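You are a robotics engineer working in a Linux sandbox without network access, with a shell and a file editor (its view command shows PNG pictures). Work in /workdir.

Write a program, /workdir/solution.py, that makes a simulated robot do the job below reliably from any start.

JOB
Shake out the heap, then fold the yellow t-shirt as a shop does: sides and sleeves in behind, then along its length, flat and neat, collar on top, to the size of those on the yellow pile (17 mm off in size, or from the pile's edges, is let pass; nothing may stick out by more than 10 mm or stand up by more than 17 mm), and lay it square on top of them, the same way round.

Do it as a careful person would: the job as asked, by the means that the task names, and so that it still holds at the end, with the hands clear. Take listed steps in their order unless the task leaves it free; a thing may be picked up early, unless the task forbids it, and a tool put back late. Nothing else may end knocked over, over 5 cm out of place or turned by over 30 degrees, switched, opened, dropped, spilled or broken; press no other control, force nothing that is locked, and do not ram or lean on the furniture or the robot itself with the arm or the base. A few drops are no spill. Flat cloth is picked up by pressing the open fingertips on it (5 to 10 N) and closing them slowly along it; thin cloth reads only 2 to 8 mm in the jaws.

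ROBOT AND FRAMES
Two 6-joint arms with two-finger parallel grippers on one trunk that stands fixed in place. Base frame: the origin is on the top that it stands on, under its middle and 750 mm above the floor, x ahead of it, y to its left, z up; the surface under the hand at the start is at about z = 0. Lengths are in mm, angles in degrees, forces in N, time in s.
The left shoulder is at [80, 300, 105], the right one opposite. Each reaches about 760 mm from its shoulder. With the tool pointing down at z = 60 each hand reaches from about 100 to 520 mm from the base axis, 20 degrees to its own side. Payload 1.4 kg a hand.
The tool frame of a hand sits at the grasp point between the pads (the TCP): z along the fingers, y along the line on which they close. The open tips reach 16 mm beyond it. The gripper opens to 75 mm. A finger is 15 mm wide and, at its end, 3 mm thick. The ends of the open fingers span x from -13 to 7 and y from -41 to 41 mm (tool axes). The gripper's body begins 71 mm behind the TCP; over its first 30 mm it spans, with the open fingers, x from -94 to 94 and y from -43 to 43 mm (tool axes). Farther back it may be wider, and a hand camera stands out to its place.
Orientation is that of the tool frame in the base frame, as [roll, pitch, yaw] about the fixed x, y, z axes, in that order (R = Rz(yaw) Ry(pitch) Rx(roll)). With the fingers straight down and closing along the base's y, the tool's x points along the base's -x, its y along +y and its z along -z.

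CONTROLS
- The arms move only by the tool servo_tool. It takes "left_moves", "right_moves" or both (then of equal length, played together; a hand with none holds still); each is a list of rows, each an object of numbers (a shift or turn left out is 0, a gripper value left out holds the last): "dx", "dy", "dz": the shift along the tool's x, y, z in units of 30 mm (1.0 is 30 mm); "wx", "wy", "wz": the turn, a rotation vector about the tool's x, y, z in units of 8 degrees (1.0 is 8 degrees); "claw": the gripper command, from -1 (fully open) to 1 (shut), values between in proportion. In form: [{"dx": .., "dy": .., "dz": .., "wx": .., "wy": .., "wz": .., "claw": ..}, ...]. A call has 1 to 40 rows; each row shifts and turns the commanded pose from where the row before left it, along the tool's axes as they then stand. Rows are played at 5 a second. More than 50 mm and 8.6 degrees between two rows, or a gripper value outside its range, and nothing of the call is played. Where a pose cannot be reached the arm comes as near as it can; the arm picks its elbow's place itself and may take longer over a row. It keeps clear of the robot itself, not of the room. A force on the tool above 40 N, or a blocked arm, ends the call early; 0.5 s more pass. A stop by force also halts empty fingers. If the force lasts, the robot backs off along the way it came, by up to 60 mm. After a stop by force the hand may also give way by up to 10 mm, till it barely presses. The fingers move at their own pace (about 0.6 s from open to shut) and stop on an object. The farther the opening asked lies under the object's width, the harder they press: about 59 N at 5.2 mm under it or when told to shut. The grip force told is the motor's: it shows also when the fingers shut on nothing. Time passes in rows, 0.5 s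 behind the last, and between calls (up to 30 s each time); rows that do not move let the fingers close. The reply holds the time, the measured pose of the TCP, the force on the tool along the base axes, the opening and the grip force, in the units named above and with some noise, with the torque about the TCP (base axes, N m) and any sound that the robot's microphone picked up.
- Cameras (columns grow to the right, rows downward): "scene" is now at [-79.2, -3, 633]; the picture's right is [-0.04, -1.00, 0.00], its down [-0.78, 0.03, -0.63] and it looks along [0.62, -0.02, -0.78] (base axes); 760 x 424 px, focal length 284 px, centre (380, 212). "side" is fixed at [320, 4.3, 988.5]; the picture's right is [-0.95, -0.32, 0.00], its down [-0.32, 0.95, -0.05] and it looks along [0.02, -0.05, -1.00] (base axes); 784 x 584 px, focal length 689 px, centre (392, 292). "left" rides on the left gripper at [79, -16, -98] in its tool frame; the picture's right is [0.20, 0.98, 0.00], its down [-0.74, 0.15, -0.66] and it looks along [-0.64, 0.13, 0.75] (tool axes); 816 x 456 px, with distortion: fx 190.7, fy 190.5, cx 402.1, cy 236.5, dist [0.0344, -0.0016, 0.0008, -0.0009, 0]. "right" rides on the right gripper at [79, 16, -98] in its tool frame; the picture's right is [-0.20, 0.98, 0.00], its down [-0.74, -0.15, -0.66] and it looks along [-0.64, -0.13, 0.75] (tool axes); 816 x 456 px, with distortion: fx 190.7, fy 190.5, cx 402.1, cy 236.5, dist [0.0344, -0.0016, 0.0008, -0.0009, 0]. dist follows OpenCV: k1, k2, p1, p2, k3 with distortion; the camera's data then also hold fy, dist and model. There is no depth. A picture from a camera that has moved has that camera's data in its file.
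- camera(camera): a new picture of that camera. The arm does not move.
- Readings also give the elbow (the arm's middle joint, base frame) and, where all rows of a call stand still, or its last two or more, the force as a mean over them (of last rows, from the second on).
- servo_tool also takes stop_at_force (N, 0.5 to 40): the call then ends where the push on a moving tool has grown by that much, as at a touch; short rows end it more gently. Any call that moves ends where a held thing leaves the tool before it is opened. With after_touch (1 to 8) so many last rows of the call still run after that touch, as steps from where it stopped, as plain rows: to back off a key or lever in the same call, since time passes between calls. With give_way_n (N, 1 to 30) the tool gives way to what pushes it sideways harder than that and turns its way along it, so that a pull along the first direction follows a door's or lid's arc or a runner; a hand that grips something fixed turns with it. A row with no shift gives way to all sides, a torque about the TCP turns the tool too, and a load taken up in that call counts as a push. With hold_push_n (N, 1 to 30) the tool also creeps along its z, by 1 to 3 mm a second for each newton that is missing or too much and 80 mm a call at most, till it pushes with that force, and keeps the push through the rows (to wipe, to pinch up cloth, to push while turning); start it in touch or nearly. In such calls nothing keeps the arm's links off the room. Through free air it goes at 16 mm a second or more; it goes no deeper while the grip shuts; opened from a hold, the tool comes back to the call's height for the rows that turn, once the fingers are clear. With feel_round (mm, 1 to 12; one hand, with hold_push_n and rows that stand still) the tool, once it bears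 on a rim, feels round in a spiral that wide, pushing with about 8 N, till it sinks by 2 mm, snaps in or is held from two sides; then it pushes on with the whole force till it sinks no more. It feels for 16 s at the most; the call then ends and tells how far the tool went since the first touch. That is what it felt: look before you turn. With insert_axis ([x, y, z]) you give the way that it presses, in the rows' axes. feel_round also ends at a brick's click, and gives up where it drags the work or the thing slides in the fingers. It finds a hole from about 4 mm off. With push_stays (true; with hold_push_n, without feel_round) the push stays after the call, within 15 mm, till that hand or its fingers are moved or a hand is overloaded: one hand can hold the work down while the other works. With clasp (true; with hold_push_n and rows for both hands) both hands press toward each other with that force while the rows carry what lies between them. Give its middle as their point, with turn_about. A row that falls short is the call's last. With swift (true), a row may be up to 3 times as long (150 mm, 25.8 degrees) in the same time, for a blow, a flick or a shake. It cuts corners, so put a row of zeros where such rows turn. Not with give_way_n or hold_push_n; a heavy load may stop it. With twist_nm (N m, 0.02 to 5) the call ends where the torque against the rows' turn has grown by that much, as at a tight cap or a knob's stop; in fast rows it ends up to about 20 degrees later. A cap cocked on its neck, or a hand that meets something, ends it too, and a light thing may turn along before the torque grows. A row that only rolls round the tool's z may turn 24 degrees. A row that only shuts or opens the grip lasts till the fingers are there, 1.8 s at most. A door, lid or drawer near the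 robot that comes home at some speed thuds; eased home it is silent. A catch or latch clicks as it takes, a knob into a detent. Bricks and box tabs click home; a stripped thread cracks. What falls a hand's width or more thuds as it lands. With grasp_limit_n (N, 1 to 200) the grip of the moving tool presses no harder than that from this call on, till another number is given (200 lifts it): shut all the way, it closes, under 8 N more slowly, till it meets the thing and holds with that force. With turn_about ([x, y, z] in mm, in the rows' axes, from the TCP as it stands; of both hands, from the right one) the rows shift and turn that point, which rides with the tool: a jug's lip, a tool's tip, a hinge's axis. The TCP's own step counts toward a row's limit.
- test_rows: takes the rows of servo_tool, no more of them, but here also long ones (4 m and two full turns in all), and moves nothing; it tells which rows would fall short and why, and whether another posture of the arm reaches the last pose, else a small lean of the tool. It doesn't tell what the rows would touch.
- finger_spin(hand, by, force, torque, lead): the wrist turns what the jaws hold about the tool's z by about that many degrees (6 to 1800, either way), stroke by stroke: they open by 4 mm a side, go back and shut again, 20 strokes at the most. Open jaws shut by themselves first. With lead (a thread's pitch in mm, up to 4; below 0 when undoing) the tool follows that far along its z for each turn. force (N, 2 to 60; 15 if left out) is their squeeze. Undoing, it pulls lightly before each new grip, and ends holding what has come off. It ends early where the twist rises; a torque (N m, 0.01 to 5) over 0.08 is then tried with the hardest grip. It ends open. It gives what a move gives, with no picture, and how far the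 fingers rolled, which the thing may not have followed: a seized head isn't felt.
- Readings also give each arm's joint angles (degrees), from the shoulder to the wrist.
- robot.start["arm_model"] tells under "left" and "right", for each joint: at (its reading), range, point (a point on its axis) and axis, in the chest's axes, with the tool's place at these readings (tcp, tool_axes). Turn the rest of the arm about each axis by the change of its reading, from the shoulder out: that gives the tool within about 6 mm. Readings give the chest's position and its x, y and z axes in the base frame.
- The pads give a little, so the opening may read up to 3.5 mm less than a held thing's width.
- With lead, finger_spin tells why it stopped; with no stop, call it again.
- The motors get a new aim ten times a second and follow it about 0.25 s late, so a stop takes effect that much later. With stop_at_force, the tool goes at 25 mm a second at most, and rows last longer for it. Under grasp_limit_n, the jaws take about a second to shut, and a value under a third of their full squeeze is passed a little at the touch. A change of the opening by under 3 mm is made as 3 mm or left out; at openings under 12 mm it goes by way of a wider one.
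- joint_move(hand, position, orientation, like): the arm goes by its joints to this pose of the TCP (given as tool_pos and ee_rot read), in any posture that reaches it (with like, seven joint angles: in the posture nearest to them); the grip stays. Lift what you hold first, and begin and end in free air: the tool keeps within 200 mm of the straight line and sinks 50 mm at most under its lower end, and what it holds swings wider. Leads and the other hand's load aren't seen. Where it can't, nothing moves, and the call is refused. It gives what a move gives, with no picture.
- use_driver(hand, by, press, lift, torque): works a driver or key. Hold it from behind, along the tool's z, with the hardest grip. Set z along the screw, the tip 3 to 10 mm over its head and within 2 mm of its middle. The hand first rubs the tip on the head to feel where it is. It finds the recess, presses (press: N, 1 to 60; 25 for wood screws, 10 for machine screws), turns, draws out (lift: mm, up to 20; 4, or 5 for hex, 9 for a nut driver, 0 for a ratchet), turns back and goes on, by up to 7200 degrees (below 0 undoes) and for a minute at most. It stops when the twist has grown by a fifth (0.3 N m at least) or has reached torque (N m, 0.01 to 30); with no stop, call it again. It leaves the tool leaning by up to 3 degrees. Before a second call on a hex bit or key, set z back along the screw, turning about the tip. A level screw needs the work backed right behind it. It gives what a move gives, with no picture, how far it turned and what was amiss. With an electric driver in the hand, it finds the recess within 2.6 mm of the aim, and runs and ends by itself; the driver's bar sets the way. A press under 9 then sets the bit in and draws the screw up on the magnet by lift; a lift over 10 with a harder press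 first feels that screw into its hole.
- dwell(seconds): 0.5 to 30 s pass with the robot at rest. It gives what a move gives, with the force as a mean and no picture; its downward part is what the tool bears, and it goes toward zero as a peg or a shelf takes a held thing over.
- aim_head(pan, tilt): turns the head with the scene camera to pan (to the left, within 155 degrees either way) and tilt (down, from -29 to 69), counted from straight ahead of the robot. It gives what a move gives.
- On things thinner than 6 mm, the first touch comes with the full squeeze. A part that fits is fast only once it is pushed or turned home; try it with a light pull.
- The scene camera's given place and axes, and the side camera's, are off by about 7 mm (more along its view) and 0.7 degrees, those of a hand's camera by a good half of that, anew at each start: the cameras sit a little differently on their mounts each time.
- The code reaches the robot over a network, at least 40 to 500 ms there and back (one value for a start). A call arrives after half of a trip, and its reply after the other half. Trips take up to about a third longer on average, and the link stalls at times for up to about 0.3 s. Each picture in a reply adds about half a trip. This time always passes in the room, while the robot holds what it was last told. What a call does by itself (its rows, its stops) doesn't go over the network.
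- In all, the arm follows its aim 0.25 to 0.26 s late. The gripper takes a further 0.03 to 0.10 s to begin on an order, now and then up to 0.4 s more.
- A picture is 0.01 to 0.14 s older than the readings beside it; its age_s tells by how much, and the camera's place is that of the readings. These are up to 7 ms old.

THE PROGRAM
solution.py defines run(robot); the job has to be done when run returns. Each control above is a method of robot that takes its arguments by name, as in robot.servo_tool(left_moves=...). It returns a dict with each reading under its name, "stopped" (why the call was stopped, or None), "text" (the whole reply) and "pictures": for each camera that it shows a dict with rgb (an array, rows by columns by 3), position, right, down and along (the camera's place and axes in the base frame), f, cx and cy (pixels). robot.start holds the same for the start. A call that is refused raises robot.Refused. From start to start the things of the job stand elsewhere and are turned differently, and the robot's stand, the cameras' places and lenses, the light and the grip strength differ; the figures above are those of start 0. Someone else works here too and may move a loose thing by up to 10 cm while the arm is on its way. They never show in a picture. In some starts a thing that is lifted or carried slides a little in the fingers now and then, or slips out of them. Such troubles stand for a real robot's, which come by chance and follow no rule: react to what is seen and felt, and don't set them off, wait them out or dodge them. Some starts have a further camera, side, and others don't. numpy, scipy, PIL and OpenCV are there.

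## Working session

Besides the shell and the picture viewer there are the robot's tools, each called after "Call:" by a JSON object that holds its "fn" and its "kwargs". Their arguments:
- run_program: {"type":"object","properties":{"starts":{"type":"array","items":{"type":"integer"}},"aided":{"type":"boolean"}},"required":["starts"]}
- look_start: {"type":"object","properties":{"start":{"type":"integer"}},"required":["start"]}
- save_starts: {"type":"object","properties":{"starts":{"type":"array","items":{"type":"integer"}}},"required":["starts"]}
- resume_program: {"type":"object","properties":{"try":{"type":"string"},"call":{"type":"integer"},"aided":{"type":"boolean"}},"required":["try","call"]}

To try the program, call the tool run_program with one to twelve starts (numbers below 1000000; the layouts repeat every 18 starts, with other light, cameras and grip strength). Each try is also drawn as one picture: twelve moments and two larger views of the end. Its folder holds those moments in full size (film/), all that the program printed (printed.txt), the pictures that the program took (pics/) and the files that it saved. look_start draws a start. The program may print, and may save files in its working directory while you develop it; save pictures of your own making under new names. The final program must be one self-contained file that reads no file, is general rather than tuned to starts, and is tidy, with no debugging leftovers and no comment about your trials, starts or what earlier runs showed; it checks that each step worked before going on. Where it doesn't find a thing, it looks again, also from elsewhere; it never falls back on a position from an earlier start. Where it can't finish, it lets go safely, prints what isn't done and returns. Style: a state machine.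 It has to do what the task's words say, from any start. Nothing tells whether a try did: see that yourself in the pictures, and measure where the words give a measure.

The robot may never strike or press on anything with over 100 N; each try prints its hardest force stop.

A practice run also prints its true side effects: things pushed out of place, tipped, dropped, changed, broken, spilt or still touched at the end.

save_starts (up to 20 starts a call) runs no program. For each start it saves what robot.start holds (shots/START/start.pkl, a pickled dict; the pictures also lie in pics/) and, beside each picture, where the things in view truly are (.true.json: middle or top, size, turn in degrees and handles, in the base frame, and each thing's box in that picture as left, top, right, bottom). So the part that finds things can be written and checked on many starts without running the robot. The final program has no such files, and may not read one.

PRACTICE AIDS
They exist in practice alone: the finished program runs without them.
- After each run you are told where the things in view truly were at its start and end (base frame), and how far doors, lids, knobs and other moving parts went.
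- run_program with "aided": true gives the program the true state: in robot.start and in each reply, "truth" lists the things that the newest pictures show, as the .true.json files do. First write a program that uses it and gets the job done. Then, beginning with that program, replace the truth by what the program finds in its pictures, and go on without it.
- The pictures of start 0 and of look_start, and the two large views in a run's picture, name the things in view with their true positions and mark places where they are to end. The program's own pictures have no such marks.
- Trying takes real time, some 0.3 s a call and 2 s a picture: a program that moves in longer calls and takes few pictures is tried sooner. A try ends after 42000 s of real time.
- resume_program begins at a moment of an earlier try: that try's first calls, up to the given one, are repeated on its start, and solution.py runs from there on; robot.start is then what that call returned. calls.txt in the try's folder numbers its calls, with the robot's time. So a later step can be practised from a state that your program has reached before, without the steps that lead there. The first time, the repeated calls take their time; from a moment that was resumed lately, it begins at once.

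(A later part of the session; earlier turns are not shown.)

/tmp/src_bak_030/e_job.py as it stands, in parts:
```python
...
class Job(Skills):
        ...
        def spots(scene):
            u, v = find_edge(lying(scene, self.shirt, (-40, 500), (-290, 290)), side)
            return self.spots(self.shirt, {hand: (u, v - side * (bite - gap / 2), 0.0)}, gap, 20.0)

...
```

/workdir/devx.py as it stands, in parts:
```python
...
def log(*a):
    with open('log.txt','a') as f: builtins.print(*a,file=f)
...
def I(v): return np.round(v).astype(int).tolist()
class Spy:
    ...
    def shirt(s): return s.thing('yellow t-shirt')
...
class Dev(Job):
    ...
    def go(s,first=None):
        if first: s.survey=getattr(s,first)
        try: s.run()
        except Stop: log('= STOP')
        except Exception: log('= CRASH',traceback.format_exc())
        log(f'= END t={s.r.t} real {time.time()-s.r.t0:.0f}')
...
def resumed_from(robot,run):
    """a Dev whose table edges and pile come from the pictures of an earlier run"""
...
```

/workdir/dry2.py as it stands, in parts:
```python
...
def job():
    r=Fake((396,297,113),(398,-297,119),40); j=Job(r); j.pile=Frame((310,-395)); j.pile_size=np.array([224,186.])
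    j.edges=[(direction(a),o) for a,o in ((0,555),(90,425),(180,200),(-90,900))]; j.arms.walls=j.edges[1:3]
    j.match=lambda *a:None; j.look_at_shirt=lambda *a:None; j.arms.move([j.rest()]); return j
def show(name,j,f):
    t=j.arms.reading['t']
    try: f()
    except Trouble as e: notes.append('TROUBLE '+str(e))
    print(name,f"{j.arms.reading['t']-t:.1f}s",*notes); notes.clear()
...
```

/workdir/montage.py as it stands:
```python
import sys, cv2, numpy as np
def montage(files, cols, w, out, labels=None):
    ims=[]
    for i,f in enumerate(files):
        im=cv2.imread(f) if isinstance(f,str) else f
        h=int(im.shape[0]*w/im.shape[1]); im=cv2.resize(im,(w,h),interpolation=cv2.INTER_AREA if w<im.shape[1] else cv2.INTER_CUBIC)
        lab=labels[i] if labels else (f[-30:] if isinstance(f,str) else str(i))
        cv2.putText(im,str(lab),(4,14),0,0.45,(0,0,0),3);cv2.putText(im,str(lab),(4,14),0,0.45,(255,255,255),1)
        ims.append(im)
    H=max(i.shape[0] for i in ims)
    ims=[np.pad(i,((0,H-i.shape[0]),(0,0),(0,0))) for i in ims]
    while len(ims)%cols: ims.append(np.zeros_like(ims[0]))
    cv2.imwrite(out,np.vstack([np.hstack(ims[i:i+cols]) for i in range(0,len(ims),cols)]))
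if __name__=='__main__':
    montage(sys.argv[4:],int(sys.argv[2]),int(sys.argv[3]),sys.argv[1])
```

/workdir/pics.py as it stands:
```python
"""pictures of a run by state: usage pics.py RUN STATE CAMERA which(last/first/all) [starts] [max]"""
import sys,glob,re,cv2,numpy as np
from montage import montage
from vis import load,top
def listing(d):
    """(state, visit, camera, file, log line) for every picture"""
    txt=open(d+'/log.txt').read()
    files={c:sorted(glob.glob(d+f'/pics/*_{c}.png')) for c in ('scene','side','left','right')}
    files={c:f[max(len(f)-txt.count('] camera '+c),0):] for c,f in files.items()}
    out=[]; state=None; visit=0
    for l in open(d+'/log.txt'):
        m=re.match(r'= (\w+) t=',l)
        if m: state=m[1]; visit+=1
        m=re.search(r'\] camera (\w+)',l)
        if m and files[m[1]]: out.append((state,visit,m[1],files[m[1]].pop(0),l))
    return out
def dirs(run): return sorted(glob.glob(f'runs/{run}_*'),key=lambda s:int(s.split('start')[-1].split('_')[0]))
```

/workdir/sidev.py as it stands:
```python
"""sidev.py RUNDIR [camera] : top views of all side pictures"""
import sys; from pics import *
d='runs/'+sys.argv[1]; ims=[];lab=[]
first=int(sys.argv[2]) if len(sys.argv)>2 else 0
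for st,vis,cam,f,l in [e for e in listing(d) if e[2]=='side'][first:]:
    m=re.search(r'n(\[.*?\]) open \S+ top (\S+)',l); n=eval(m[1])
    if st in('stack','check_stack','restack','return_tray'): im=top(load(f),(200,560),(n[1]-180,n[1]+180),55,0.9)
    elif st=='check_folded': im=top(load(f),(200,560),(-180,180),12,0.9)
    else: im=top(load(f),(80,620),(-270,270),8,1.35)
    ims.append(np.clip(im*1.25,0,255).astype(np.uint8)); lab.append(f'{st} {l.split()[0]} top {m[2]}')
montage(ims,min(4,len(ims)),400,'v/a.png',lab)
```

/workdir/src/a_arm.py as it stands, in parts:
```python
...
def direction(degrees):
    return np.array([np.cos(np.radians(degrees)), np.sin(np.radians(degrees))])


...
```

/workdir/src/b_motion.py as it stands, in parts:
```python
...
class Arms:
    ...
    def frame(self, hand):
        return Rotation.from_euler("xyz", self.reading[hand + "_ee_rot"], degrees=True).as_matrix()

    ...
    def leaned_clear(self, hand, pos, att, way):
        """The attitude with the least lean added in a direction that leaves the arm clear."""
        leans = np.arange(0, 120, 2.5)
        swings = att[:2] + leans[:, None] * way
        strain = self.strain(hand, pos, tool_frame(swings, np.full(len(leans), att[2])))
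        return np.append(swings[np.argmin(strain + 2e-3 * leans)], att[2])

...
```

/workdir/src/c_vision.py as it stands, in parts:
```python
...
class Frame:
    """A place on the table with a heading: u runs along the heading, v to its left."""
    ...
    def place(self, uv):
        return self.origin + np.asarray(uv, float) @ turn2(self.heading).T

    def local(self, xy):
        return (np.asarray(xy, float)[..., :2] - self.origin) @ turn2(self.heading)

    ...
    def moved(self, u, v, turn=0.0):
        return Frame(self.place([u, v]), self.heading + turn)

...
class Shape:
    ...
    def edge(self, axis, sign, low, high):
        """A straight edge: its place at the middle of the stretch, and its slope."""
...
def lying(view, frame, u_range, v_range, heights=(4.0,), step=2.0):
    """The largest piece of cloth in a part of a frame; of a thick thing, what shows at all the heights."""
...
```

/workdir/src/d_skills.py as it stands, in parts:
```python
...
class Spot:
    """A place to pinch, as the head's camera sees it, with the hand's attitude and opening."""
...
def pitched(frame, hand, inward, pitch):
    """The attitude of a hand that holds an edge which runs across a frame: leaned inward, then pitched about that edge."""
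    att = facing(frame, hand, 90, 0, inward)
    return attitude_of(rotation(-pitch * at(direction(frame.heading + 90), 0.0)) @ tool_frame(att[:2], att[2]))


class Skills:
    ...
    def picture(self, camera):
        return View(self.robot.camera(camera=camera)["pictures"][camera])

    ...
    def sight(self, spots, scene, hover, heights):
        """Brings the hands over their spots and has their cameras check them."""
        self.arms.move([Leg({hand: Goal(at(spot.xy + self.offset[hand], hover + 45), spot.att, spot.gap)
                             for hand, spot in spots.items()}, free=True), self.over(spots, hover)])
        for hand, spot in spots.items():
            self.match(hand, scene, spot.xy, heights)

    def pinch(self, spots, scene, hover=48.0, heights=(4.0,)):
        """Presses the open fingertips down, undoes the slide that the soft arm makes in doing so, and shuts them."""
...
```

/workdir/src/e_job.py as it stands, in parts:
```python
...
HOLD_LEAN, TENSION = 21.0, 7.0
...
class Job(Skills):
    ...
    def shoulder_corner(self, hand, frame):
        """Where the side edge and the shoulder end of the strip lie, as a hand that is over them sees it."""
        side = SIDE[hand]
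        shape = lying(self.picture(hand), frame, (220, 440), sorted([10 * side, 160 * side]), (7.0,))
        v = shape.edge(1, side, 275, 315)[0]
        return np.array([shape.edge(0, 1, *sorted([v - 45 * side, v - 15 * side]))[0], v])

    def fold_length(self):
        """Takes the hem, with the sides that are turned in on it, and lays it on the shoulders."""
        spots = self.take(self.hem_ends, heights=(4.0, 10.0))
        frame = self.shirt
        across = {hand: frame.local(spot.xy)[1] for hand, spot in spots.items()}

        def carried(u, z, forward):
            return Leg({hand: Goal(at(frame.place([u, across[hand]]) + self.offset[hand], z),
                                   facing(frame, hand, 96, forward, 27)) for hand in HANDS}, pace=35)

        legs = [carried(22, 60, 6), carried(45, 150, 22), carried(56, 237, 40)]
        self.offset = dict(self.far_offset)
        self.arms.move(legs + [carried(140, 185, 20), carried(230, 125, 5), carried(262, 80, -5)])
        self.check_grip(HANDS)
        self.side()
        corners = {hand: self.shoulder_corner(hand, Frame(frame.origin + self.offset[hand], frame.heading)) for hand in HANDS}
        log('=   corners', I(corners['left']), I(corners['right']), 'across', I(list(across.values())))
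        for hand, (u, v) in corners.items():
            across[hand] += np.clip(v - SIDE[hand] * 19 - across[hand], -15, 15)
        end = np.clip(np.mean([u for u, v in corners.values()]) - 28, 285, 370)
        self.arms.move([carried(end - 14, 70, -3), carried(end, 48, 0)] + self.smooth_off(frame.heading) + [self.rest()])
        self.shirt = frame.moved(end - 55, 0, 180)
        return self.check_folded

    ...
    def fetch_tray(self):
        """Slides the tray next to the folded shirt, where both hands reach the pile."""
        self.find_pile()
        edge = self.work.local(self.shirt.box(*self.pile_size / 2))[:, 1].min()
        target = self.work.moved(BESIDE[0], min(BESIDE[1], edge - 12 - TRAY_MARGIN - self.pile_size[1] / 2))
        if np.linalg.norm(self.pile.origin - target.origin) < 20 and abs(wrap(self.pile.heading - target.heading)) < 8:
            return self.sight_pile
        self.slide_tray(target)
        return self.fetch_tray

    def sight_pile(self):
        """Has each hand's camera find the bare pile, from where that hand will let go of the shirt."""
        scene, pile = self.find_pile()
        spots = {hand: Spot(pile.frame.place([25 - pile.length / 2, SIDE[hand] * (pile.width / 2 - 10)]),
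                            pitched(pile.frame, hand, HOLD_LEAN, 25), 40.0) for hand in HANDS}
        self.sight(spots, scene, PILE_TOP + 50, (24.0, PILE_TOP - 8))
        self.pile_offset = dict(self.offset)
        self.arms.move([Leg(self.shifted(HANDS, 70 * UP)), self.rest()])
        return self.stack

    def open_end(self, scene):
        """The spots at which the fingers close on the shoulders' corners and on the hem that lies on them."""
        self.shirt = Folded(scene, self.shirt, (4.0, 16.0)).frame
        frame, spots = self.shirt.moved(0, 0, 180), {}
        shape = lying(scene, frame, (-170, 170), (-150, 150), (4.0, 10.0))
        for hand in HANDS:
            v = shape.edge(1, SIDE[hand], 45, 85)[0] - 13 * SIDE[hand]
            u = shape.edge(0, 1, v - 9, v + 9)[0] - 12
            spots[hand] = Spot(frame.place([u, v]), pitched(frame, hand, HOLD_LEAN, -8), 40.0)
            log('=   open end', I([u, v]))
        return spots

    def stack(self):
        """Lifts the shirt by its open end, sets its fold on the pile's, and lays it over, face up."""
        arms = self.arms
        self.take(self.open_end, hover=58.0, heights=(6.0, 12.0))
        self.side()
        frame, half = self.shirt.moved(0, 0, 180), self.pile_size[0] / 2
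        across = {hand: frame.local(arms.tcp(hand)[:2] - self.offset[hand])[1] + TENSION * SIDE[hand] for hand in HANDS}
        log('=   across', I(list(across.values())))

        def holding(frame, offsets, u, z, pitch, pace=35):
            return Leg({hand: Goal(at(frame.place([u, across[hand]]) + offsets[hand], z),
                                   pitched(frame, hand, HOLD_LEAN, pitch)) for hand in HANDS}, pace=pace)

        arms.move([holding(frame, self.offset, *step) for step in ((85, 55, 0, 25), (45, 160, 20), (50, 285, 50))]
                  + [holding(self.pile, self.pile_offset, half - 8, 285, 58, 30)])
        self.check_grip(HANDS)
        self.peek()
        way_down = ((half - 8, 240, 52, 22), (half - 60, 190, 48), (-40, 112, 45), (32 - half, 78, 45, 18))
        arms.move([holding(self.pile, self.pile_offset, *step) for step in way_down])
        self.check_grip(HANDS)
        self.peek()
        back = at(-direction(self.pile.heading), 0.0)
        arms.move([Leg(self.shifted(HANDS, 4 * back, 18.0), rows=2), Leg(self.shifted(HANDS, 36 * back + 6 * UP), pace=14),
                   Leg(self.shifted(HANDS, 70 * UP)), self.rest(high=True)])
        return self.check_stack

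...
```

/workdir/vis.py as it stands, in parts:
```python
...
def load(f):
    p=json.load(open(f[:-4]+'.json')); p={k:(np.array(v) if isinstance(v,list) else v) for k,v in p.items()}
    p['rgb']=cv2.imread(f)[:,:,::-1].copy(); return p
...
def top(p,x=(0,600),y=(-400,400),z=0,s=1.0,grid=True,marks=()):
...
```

```bash
cd /workdir && python - <<'E'
import re
p='src/e_job.py'; s=open(p).read()
s=s.replace('''        shape = lying(self.picture(hand), frame, (220, 440), sorted([10 * side, 160 * side]), (7.0,))
        v = shape.edge(1, side, 275, 315)[0]''','''        shape = lying(self.picture(hand), frame, (180, 420), sorted([10 * side, 160 * side]), (7.0,))
        v = shape.edge(1, side, 235, 270)[0]''')
s=s.replace('''        legs = [carried(22, 60, 6), carried(45, 150, 22), carried(56, 237, 40)]
        self.offset = dict(self.far_offset)
        self.arms.move(legs + [carried(140, 185, 20), carried(230, 125, 5), carried(262, 80, -5)])''','''        near = 152 - self.work.local(frame.origin)[0]
        legs = [carried(near - 5, 60, -5), carried(near, 150, -5), carried(near, 268, 0)]
        self.offset = dict(self.far_offset)
        self.arms.move(legs + [carried(110, 200, 5), carried(190, 125, 5), carried(220, 80, -5)])''')
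s=s.replace("- 28, 285, 370)","- 28, 245, 350)")
s=s.replace('''            spots[hand] = Spot(frame.place([u, v]), pitched(frame, hand, HOLD_LEAN, -8), 40.0)
            log('=   open end', I([u, v]))''','''            place = frame.place([u, v])
            att = self.arms.leaned_clear(hand, at(place + self.offset[hand], 26.0), pitched(frame, hand, HOLD_LEAN, -20),
                                         direction(frame.heading))
            spots[hand] = Spot(place, att, 46.0)
            log('=   open end', I([u, v]), I(att))''')
s=s.replace("u = shape.edge(0, 1, v - 9, v + 9)[0] - 12","u = shape.edge(0, 1, v - 9, v + 9)[0] - 15")
s=s.replace("self.take(self.open_end, hover=58.0, heights=(6.0, 12.0))","self.take(self.open_end, hover=52.0, heights=(6.0, 12.0))")
s=s.replace('''            self.sight_pile
''','''            self.sight_pile
''')
s=s.replace('''        self.sight(spots, scene, PILE_TOP + 50, (24.0, PILE_TOP - 8))
        self.pile_offset = dict(self.offset)
''','''        self.sight(spots, scene, PILE_TOP + 50, (24.0, PILE_TOP - 8))
        self.pile_offset, self.offset = self.offset, dict(self.far_offset)
''')
open(p,'w').write(s)
E
cat > /tmp/r3.py <<'E'
exec(open('/workdir/dry2.py').read().split("if __name__")[0])
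for hx,hy,off in ((116,12,(3,-20)),(132,0,(0,0)),(140,-20,(10,10))):
    j=job(); j.side=j.peek=lambda:None; j.pile=Frame((385,-242),1); j.pile_size=np.array([227,187.]); j.shirt=Frame((hx,hy),1)
    j.offset={h:np.array(off,float) for h in HANDS}
    def take(f,**k):
        sp=j.spots(j.shirt,{h:(7,SIDE[h]*68,-92*SIDE[h]) for h in HANDS},34.,18.); j.pinch(sp,None); return sp
    j.take=take; j.shoulder_corner=lambda h,f:np.array([305,88*SIDE[h]])
    mv=j.arms.move
    def move(legs,**k): mv(legs,**k); notes.append(str([I(j.arms.att[h]) for h in HANDS]))
    j.arms.move=move
    show('len',j,j.fold_length)
    for x in (400,425,450):
        j.shirt=Frame((x-75,5),181); fr=j.shirt.moved(0,0,180)
        j.take=lambda f,**k:j.pinch({h:Spot(fr.place([75,SIDE[h]*80]),j.arms.leaned_clear(h,at(fr.place([75,SIDE[h]*80])+j.offset[h],26.),pitched(fr,h,HOLD_LEAN,-20),direction(1)),46.) for h in HANDS},None,52.)
        show('stack',j,j.stack)
E
python /tmp/r3.py | cut -c1-600
```

```text
len 15.5s [[2, -15, -81], [-13, 38, 109]] [[2, -15, -81], [-13, 38, 109]] [[2, -15, -81], [-13, 38, 109]] [[-5, -27, -95], [2, 34, 97]] [[26, 2, 4], [26, -2, -4]]
stack 20.2s [[-19, -22, -85], [-19, 21, 87]] [[-19, -22, -85], [-19, 21, 87]] [[-19, -22, -85], [-19, 21, 87]] [[62, -31, -101], [55, 26, 103]] [[43, -22, -98], [42, 24, 100]] STRAIN 0.53 [left 39/50 [268, 198, 337, 48, 3, 19] slack 3 body 157] [[57, 5, 13], [57, -5, -5]]
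stack 20.4s [[-16, -22, -85], [-13, 24, 87]] [[-16, -22, -85], [-17, 21, 87]] [[-16, -22, -85], [-17, 21, 87]] [[62, -31, -101], [55, 26, 103]] [[43, -22, -98], [42, 24, 100]] STRAIN 0.53 [left 39/50 [268, 198, 337, 48, 3, 19] slack 3 body 157] [[57, 5, 13], [57, -5, -5]]
stack 20.6s [[-9, -24, -85], [-12, 21, 87]] [[-14, -22, -85], [-12, 21, 87]] [[-14, -22, -85], [-12, 21, 87]] [[62, -31, -101], [55, 26, 103]] [[43, -22, -98], [42, 24, 100]] STRAIN 0.53 [left 39/50 [268, 198, 337, 48, 3, 19] slack 3 body 157] [[57, 5, 13], [57, -5, -5]]
len 15.7s [[2, -15, -83], [-9, 39, 103]] [[2, -15, -83], [-9, 39, 103]] [[2, -15, -83], [-9, 39, 103]] [[-5, -27, -95], [2, 33, 97]] [[26, 2, 4], [26, -2, -4]]
stack 20.2s [[-19, -22, -85], [-19, 21, 87]] [[-19, -22, -85], [-19, 21, 87]] [[-19, -22, -85], [-19, 21, 87]] [[62, -31, -101], [55, 26, 103]] [[43, -22, -98], [42, 24, 100]] STRAIN 0.53 [left 39/50 [268, 198, 337, 48, 3, 19] slack 3 body 157] [[57, 5, 13], [57, -5, -5]]
stack 20.4s [[-16, -22, -85], [-13, 24, 87]] [[-16, -22, -85], [-17, 21, 87]] [[-16, -22, -85], [-17, 21, 87]] [[62, -31, -101], [55, 26, 103]] [[43, -22, -98], [42, 24, 100]] STRAIN 0.53 [left 39/50 [268, 198, 337, 48, 3, 19] slack 3 body 157] [[57, 5, 13], [57, -5, -5]]
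stack 20.6s [[-9, -24, -85], [-12, 21, 87]] [[-14, -22, -85], [-12, 21, 87]] [[-14, -22, -85], [-12, 21, 87]] [[62, -31, -101], [55, 26, 103]] [[43, -22, -98], [42, 24, 100]] STRAIN 0.53 [left 39/50 [268, 198, 337, 48, 3, 19] slack 3 body 157] [[57, 5, 13], [57, -5, -5]]
len 15.5s [[0, -25, -91], [-2, 35, 93]] [[0, -25, -91], [-2, 35, 93]] [[0, -25, -91], [-2, 35, 93]] [[-5, -27, -95], [3, 33, 97]] [[26, 2, 4], [26, -2, -4]]
stack 20.2s [[-19, -22, -85], [-19, 21, 87]] [[-19, -22, -85], [-19, 21, 87]] [[-19, -22, -85], [-19, 21, 87]] [[62, -31, -101], [55, 26, 103]] [[43, -22, -98], [42, 24, 100]] STRAIN 0.53 [left 39/50 [268, 198, 337, 48, 3, 19] slack 3 body 157] [[57, 5, 13], [57, -5, -5]]
stack 20.4s [[-16, -22, -85], [-13, 24, 87]] [[-16, -22, -85], [-17, 21, 87]] [[-16, -22, -85], [-17, 21, 87]] [[62, -31, -101], [55, 26, 103]] [[43, -22, -98], [42, 24, 100]] STRAIN 0.53 [left 39/50 [268, 198, 337, 48, 3, 19] slack 3 body 157] [[57, 5, 13], [57, -5, -5]]
stack 20.6s [[-9, -24, -85], [-12, 21, 87]] [[-14, -22, -85], [-12, 21, 87]] [[-14, -22, -85], [-12, 21, 87]] [[62, -31, -101], [55, 26, 103]] [[43, -22, -98], [42, 24, 100]] STRAIN 0.53 [left 39/50 [268, 198, 337, 48, 3, 19] slack 3 body 157] [[57, 5, 13], [57, -5, -5]]
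```

```bash
cd /workdir && cat > solution.py <<'E'
exec(open('/workdir/devx.py').read())
@guarded
def run(robot):
    j=resumed_from(robot,'046_start139'); j.limit=420; j.max_troubles=1; j.stop_at='return_tray'
    j.pile_size=np.array([227,188.]); j.shirt=Frame((127,12),1)
    j.far_offset=dict(left=np.array([9,-3.]),right=np.array([9,-12.])); j.offset=dict(left=np.array([0,-26.]),right=np.array([9,-12.]))
    j.go('fold_length')
E
```

```text
(no output)
```

Call:
{"fn": "resume_program", "kwargs": {"try": "049_start139", "call": 81, "aided": true}}

```text
start 139: the program ran to its end; ended at 241 s after 58 calls; force stops 0; side effects: rs tray was pushed out of place; picture: runs/052_start139/film.png
truly, at the start (base frame, mm): yellow t-shirt middle [319.0, -73.0, 33.0], its own corners (two of the hem, then the upper outer ends) [[336.0, -55.0, 1.0], [323.0, -105.0, 2.0], [345.0, -160.0, 1.0], [274.0, -20.0, 1.0]], the middle of its top edge [319.0, -99.0, 69.0], 18% lying open; folded yellow t-shirt middle [309.0, -438.0, 35.0], turned 102.0 degrees; folded yellow t-shirt middle [305.0, -438.0, 14.0], turned 100.0 degrees; stock tray middle [308.0, -435.0, 11.0], turned 101.0 degrees
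truly, at the end (base frame, mm): yellow t-shirt middle [393.0, -250.0, 61.0], its own corners (two of the hem, then the upper outer ends) [[291.0, -322.0, 68.0], [301.0, -210.0, 56.0], [393.0, -284.0, 70.0], [373.0, -301.0, 55.0]], the middle of its top edge [301.0, -241.0, 55.0], 28% lying open; folded yellow t-shirt middle [374.0, -241.0, 35.0], turned 94.0 degrees; folded yellow t-shirt middle [370.0, -239.0, 14.0], turned 92.0 degrees; stock tray middle [378.0, -237.0, 11.0], turned 89.0 degrees
```

```bash
cd /workdir && cut -c1-200 runs/052_start139/log.txt; python sidev.py 052_start139
```

```text
edges [(-1, 544.1640509859649), (89, 432.3174967559065), (179, 186.63271592232954), (-91, 895.2251271719219)] pile [303, -421] 10 [217.5 182.2]
= fold_length t=0 #0
 #1 [2s t=] camera side  [[125,-38,14],[132,25,11],[465,-22,9],[453,-42,21]] n[545,4,2] open 0.52 top 40.0
 #2 [3s t=150.4] aim_head  
 #3 [3s t=] camera scene  [[125,-38,14],[132,25,11],[465,-22,9],[453,-42,21]] n[545,4,2] open 0.52 top 40.0
=   strip [432, 88, 1] [116, 11] [[85, -87], [89, -87], [88, -89], [85, -93]]
 #4 [7s t=154.8]    | l16 [121,60,48] e[1,0,0] a[6,-19,-73] F[1,-2,1] g33.6/0 | r16 [127,-69,50] e[-2,-1,2] a[-12,38,107] F[1,1,2] g33.6/0
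 #5 [8s t=] camera left 
    match left [119, 77] offset [3, -22]
 #6 [8s t=] camera right 
    match right [120, -57] offset [4, 4]
 #7 [25s t=156.9]    | l5 [124,54,28] e[1,-1,16] a[6,-19,-73] F[-1,2,18] g33.6/0 | r5 [125,-44,22] e[0,8,11] a[-12,38,107] F[2,-1,4] g33.6/0
 #8 [56s t=158.9]    | l4 [126,51,28] e[5,-5,10] a[6,-19,-73] F[-1,2,10] g2.6/55 | r4 [126,-50,23] e[1,11,12] a[-12,38,107] F[0,1,3] g2.0/55
 #9 [126s t=163.8]    | l20 [343,78,79] e[0,0,-1] a[-5,-27,-95] F[-3,2,-1] g2.6/55 | r20 [343,-64,83] e[-3,1,3] a[-2,30,97] F[-5,-2,-2] g2.0/55
 #10 [128s t=] camera side  [[340,-52,64],[326,47,67],[343,-24,9],[332,-44,21]] n[424,4,2] open 0.3 top 80.0
 #11 [131s t=] camera left 
 #12 [135s t=] camera right 
=   corners [310, 87] [314, -84] across [66, -68]
 #13 [161s t=169.6]    | l22 [332,319,230] e[2,-1,0] a[26,2,4] F[-2,1,-4] g21.5/0 | r22 [330,-319,231] e[0,1,1] a[26,-2,-4] F[-2,-1,-1] g22.0/0
= check_folded t=169.6 #13
 #14 [162s t=] camera side  [[415,-62,15],[405,41,21],[346,-24,9],[341,-42,14]] n[426,3,2] open 0.28 top 47.0
 #15 [162s t=] camera scene  [[415,-62,15],[405,41,21],[346,-24,9],[341,-42,14]] n[426,3,2] open 0.28 top 47.0
=   bundle [212, 190, 179] [315, 6] pile [227, 188]
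= fetch_tray t=169.6 #15
 #16 [163s t=171.6]    | l5 [269,320,399] e[-1,0,-1] a[62,6,5] F[0,-2,3] g21.5/0 | r5 [269,-321,400] e[-1,-1,0] a[62,-6,-5] F[0,1,-1] g22.0/0
 #17 [165s t=173.3] aim_head  
 #18 [165s t=] camera scene  [[415,-62,15],[405,41,21],[346,-24,9],[341,-42,14]] n[426,3,2] open 0.28 top 47.0
 #19 [167s t=176.6]    | r12 [336,-555,68] e[-2,1,2] a[12,19,11] F[0,1,0] g22.0/0
 #20 [168s t=] camera right 
 #21 [170s t=178.2]    | r4 [338,-554,28] e[0,0,3] a[9,18,11] F[0,1,1] g22.0/0
 #22 [171s t=179.3]    | r2 [335,-548,24] e[-1,0,-1] a[9,18,11] F[1,1,0] g7.2/16
 #23 [176s t=182.4]    | r12 [388,-360,23] e[7,-10,-3] a[0,16,0] F[0,-1,0] g6.1/24
 #24 [178s t=183.4]    | r2 [381,-350,23] e[8,-10,-3] a[0,16,0] F[3,-2,0] g6.1/25
 #25 [180s t=185.0]    | r5 [380,-367,148] e[-1,3,-2] a[10,16,0] F[-4,1,-3] g15.9/0
= fetch_tray t=185.0 #25
 #26 [182s t=187.0]    | l7 [269,321,399] e[-1,1,-1] a[62,6,5] F[0,-2,0] g21.5/0 | r7 [268,-322,401] e[-2,-2,1] a[62,-6,-5] F[0,0,2] g15.9/0
 #27 [182s t=188.4] aim_head  
 #28 [183s t=] camera scene  [[415,-62,15],[405,41,21],[346,-24,9],[341,-42,14]] n[426,3,2] open 0.28 top 47.0
= sight_pile t=188.4 #28
 #29 [184s t=189.5]    | l1 [269,321,399] e[-1,1,-1] a[62,6,5] F[0,-1,0] g21.5/0 | r1 [269,-321,401] e[-1,-1,1] a[62,-6,-5] F[0,0,1] g15.9/0
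 #30 [184s t=190.6] aim_head  
 #31 [185s t=] camera scene  [[415,-62,15],[405,41,21],[346,-24,9],[341,-42,14]] n[426,3,2] open 0.28 top 47.0
 #32 [189s t=195.7]    | l20 [295,-158,99] e[1,0,3] a[24,-21,-94] F[1,-4,2] g40.6/0 | r20 [295,-325,98] e[-1,0,2] a[24,22,95] F[1,-1,2] g40.0/0
 #33 [189s t=] camera left 
    match left [285, -156] offset [10, -15]
 #34 [190s t=] camera right 
    match right [287, -313] offset [3, -6]
 #35 [193s t=199.5]    | l14 [331,319,230] e[1,-1,0] a[26,2,4] F[-2,0,-3] g40.6/0 | r14 [329,-321,231] e[-1,-1,1] a[26,-2,-4] F[2,0,2] g40.0/0
= stack t=199.5 #35
 #36 [194s t=201.0] aim_head  
 #37 [195s t=] camera scene  [[415,-62,15],[405,41,21],[346,-24,9],[341,-42,14]] n[426,3,2] open 0.28 top 47.0
=   open end [78, 87] [-19, -21, -87]
=   open end [84, -81] [-19, 22, 85]
 #38 [198s t=204.7]    | l14 [402,88,53] e[0,0,1] a[-19,-21,-87] F[-5,2,-2] g46.7/0 | r14 [403,-89,55] e[-3,0,3] a[-19,22,85] F[-6,-3,-1] g46.1/0
 #39 [199s t=] camera left 
    match left [394, 91] offset [8, 3]
 #40 [200s t=] camera right 
    match right [397, -77] offset [9, 6]
 #41 [211s t=207.2]    | l7 [403,90,23] e[2,-4,20] a[-19,-21,-87] F[5,-1,10] g45.2/0 | r7 [405,-68,26] e[-1,3,23] a[-19,22,85] F[5,1,10] g45.8/0
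 #42 [233s t=209.3]    | l3 [399,93,19] e[-1,-5,14] a[-19,-21,-87] F[1,0,4] g4.3/55 | r3 [403,-70,23] e[-4,4,15] a[-19,22,85] F[-1,0,4] g4.6/55
 #43 [236s t=] camera side  [[399,-61,8],[409,43,21],[351,-24,8],[347,-41,12]] n[423,7,8] open 0.26 top 43.0
=   across [93, -87]
 #44 [325s t=214.3]    | l21 [483,-155,280] e[-2,-1,-4] a[62,-32,-101] F[-4,7,-4] g4.1/55 | r21 [474,-324,280] e[-5,1,-5] a[55,26,102] F[-2,3,-5] g4.3/56
 #45 [327s t=] camera side  [[485,-315,273],[488,-208,266],[516,-287,195],[498,-300,208]] n[492,-243,272] open 0.09 top 286.0
 #46 [330s t=] camera scene  [[485,-315,273],[488,-208,266],[513,-287,194],[496,-300,207]] n[492,-243,272] open 0.09 top 286.0
 #47 [382s t=217.9]    | l13 [305,-160,89] e[8,-4,11] a[43,-23,-98] F[2,-6,2] g4.1/55 | r13 [292,-327,81] e[0,1,3] a[43,24,99] F[2,0,2] g4.3/55
 #48 [385s t=] camera side  [[301,-317,71],[314,-207,70],[392,-286,71],[372,-302,55]] n[311,-242,75] open 0.26 top 90.0
 #49 [390s t=] camera scene  [[301,-317,71],[314,-207,70],[392,-286,71],[372,-302,55]] n[311,-242,75] open 0.26 top 90.0
 #50 [421s t=226.1]    | l32 [271,321,400] e[1,1,0] a[62,6,5] F[0,0,0] g18.3/0 | r32 [269,-321,400] e[-1,-1,0] a[62,-6,-5] F[0,-1,-3] g17.7/0
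= check_stack t=226.1 #50
 #51 [422s t=] camera side  [[291,-322,68],[301,-210,56],[393,-284,70],[373,-301,55]] n[301,-241,55] open 0.28 top 86.0
 #52 [423s t=227.7] aim_head  
 #53 [423s t=] camera scene  [[291,-322,68],[301,-210,56],[393,-284,70],[373,-301,55]] n[301,-241,55] open 0.28 top 86.0
 #54 [425s t=231.2]    | r12 [407,-290,284] e[-2,-2,1] a[30,13,-89] F[-4,1,-5] g20.6/0
 #55 [426s t=] camera right 
 #56 [429s t=237.1]    | l25 [313,-104,128] e[0,-1,1] a[32,-56,-60] F[2,-2,1] g18.3/0 | r25 [268,-321,400] e[-2,-1,0] a[62,-6,-5] F[0,0,0] g20.6/0
 #57 [430s t=] camera left 
 #58 [432s t=240.7]    | l13 [271,319,399] e[1,-1,-1] a[57,5,5] F[0,-3,-5] g18.3/0
= return_tray t=240.7 #58
= STOP
= END t=240.7 real 432
```

View /workdir/v/a.png

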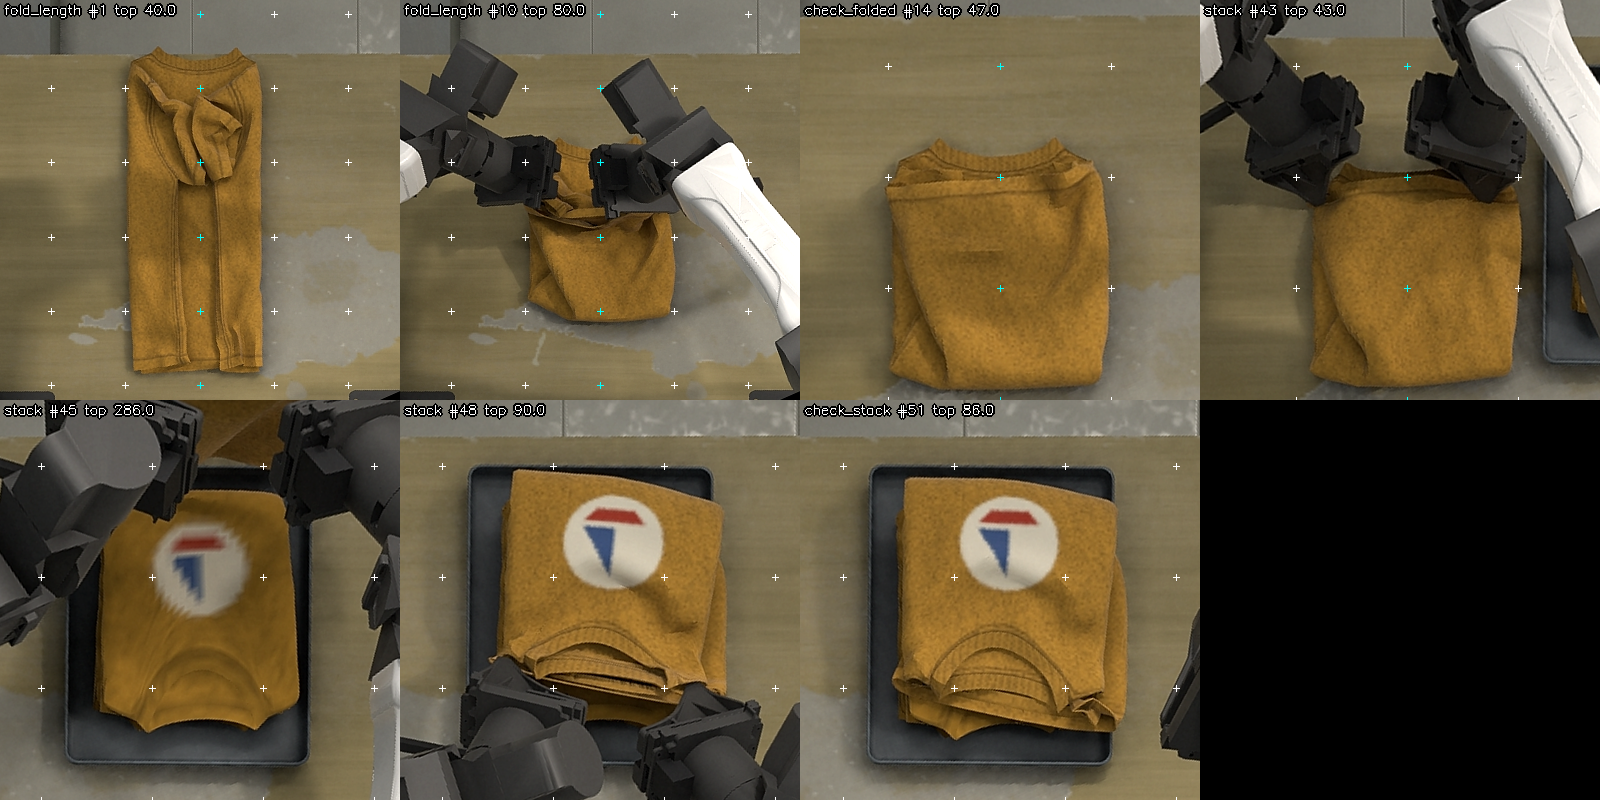

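```bash
cd /workdir && cat > ends.py <<'E'
"""ends.py DIR... : top view and oblique view of the stacked shirt"""
import sys; from pics import *
ims=[];lab=[]
for a in sys.argv[1:]:
  for d in sorted(glob.glob('runs/'+a+'*')):
    L=[e for e in listing(d) if e[0]=='check_stack']
    s=[e for e in L if e[2]=='side']; c=[e for e in L if e[2]=='scene']
    if not c: continue
    e=(s or c)[-1]
    m=re.search(r'n(\[.*?\]) open \S+ top (\S+)',e[4]); n=eval(m[1]) if m else [0,-240]
    ims.append(np.clip(top(load(e[3]),(220,540),(n[1]-160,n[1]+160),60,0.8)*1.25,0,255).astype(np.uint8)); lab.append(f'{d[5:]} top {m and m[2]}')
    g=[e for e in L if e[2]=='left']
    if g:
        ims.append(np.clip(load(g[-1][3])['rgb'][20:260,280:520,::-1]*1.2,0,255).astype(np.uint8)); lab.append('')
montage(ims,min(4,len(ims)),400,'v/a.png',lab)
E
python ends.py 049 050 052 041
```

```text
(no output)
```

View /workdir/v/a.png

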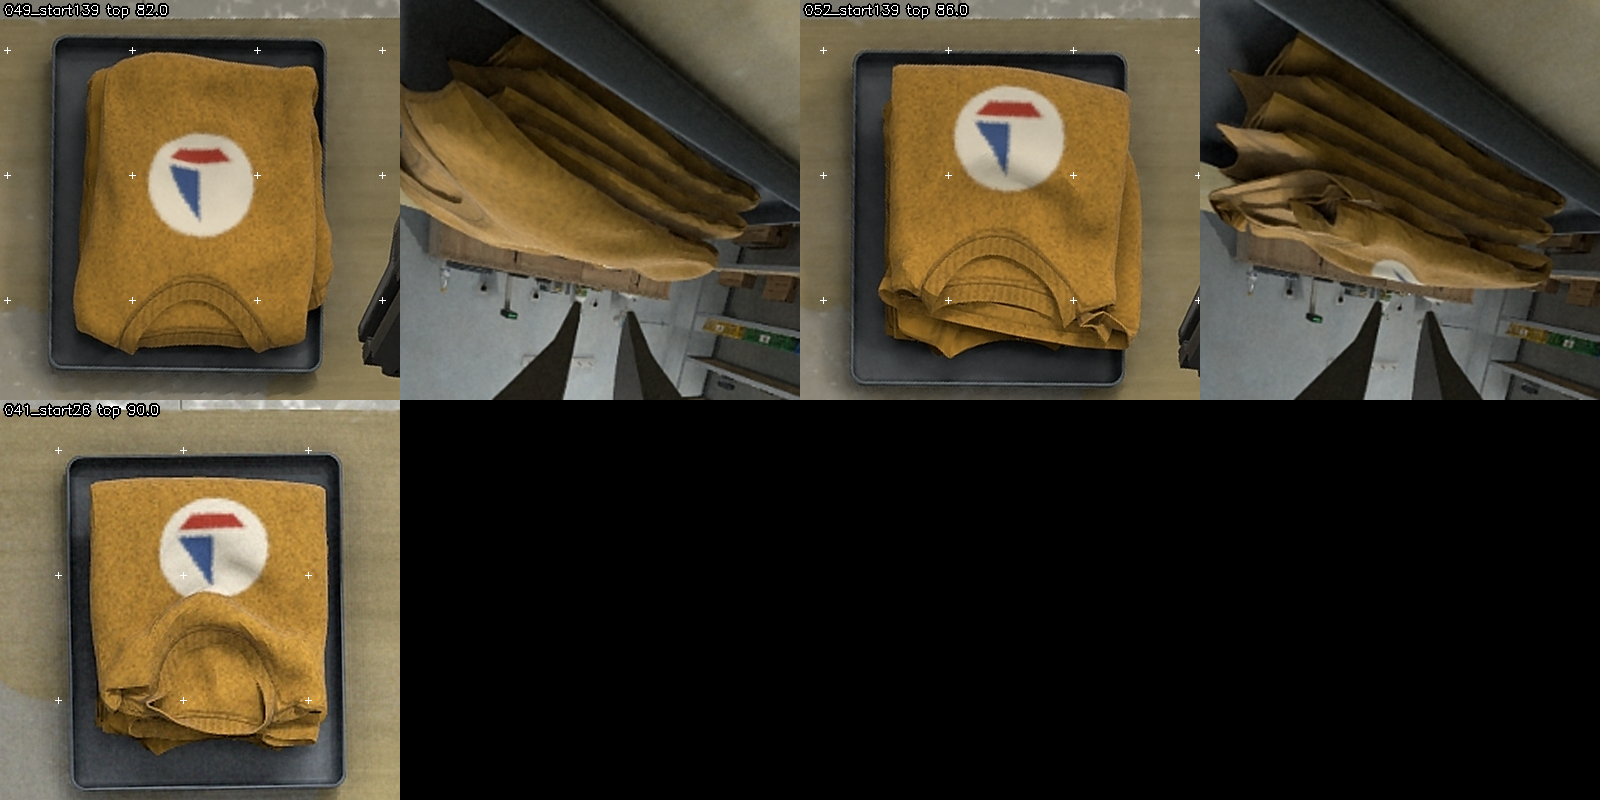

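```bash
cd /workdir && cat > /tmp/z1.py <<'E'
import sys; sys.path.insert(0,'/workdir')
from pics import *
L=listing('runs/052_start139'); f={int(e[4].split()[0][1:]):e[3] for e in L}
ims=[top(load(f[14]),(190,450),(-130,130),15,0.45),load(f[46])['rgb'][60:330,330:600,::-1],top(load(f[51]),(250,510),(-380,-120),65,0.45),top(load(f[55]),(250,510),(-380,-120),65,0.45),load(f[53])['rgb'][90:290,280:480,::-1],load(f[57])['rgb'][20:260,260:500,::-1][::-1,::-1]]
ims=[np.clip(i*1.3,0,255).astype(np.uint8) for i in ims]
montage(ims,3,560,'v/a.png',['packet','hang','side','overhead','scene','graze'])
E
python /tmp/z1.py
```

```text
(no output)
```

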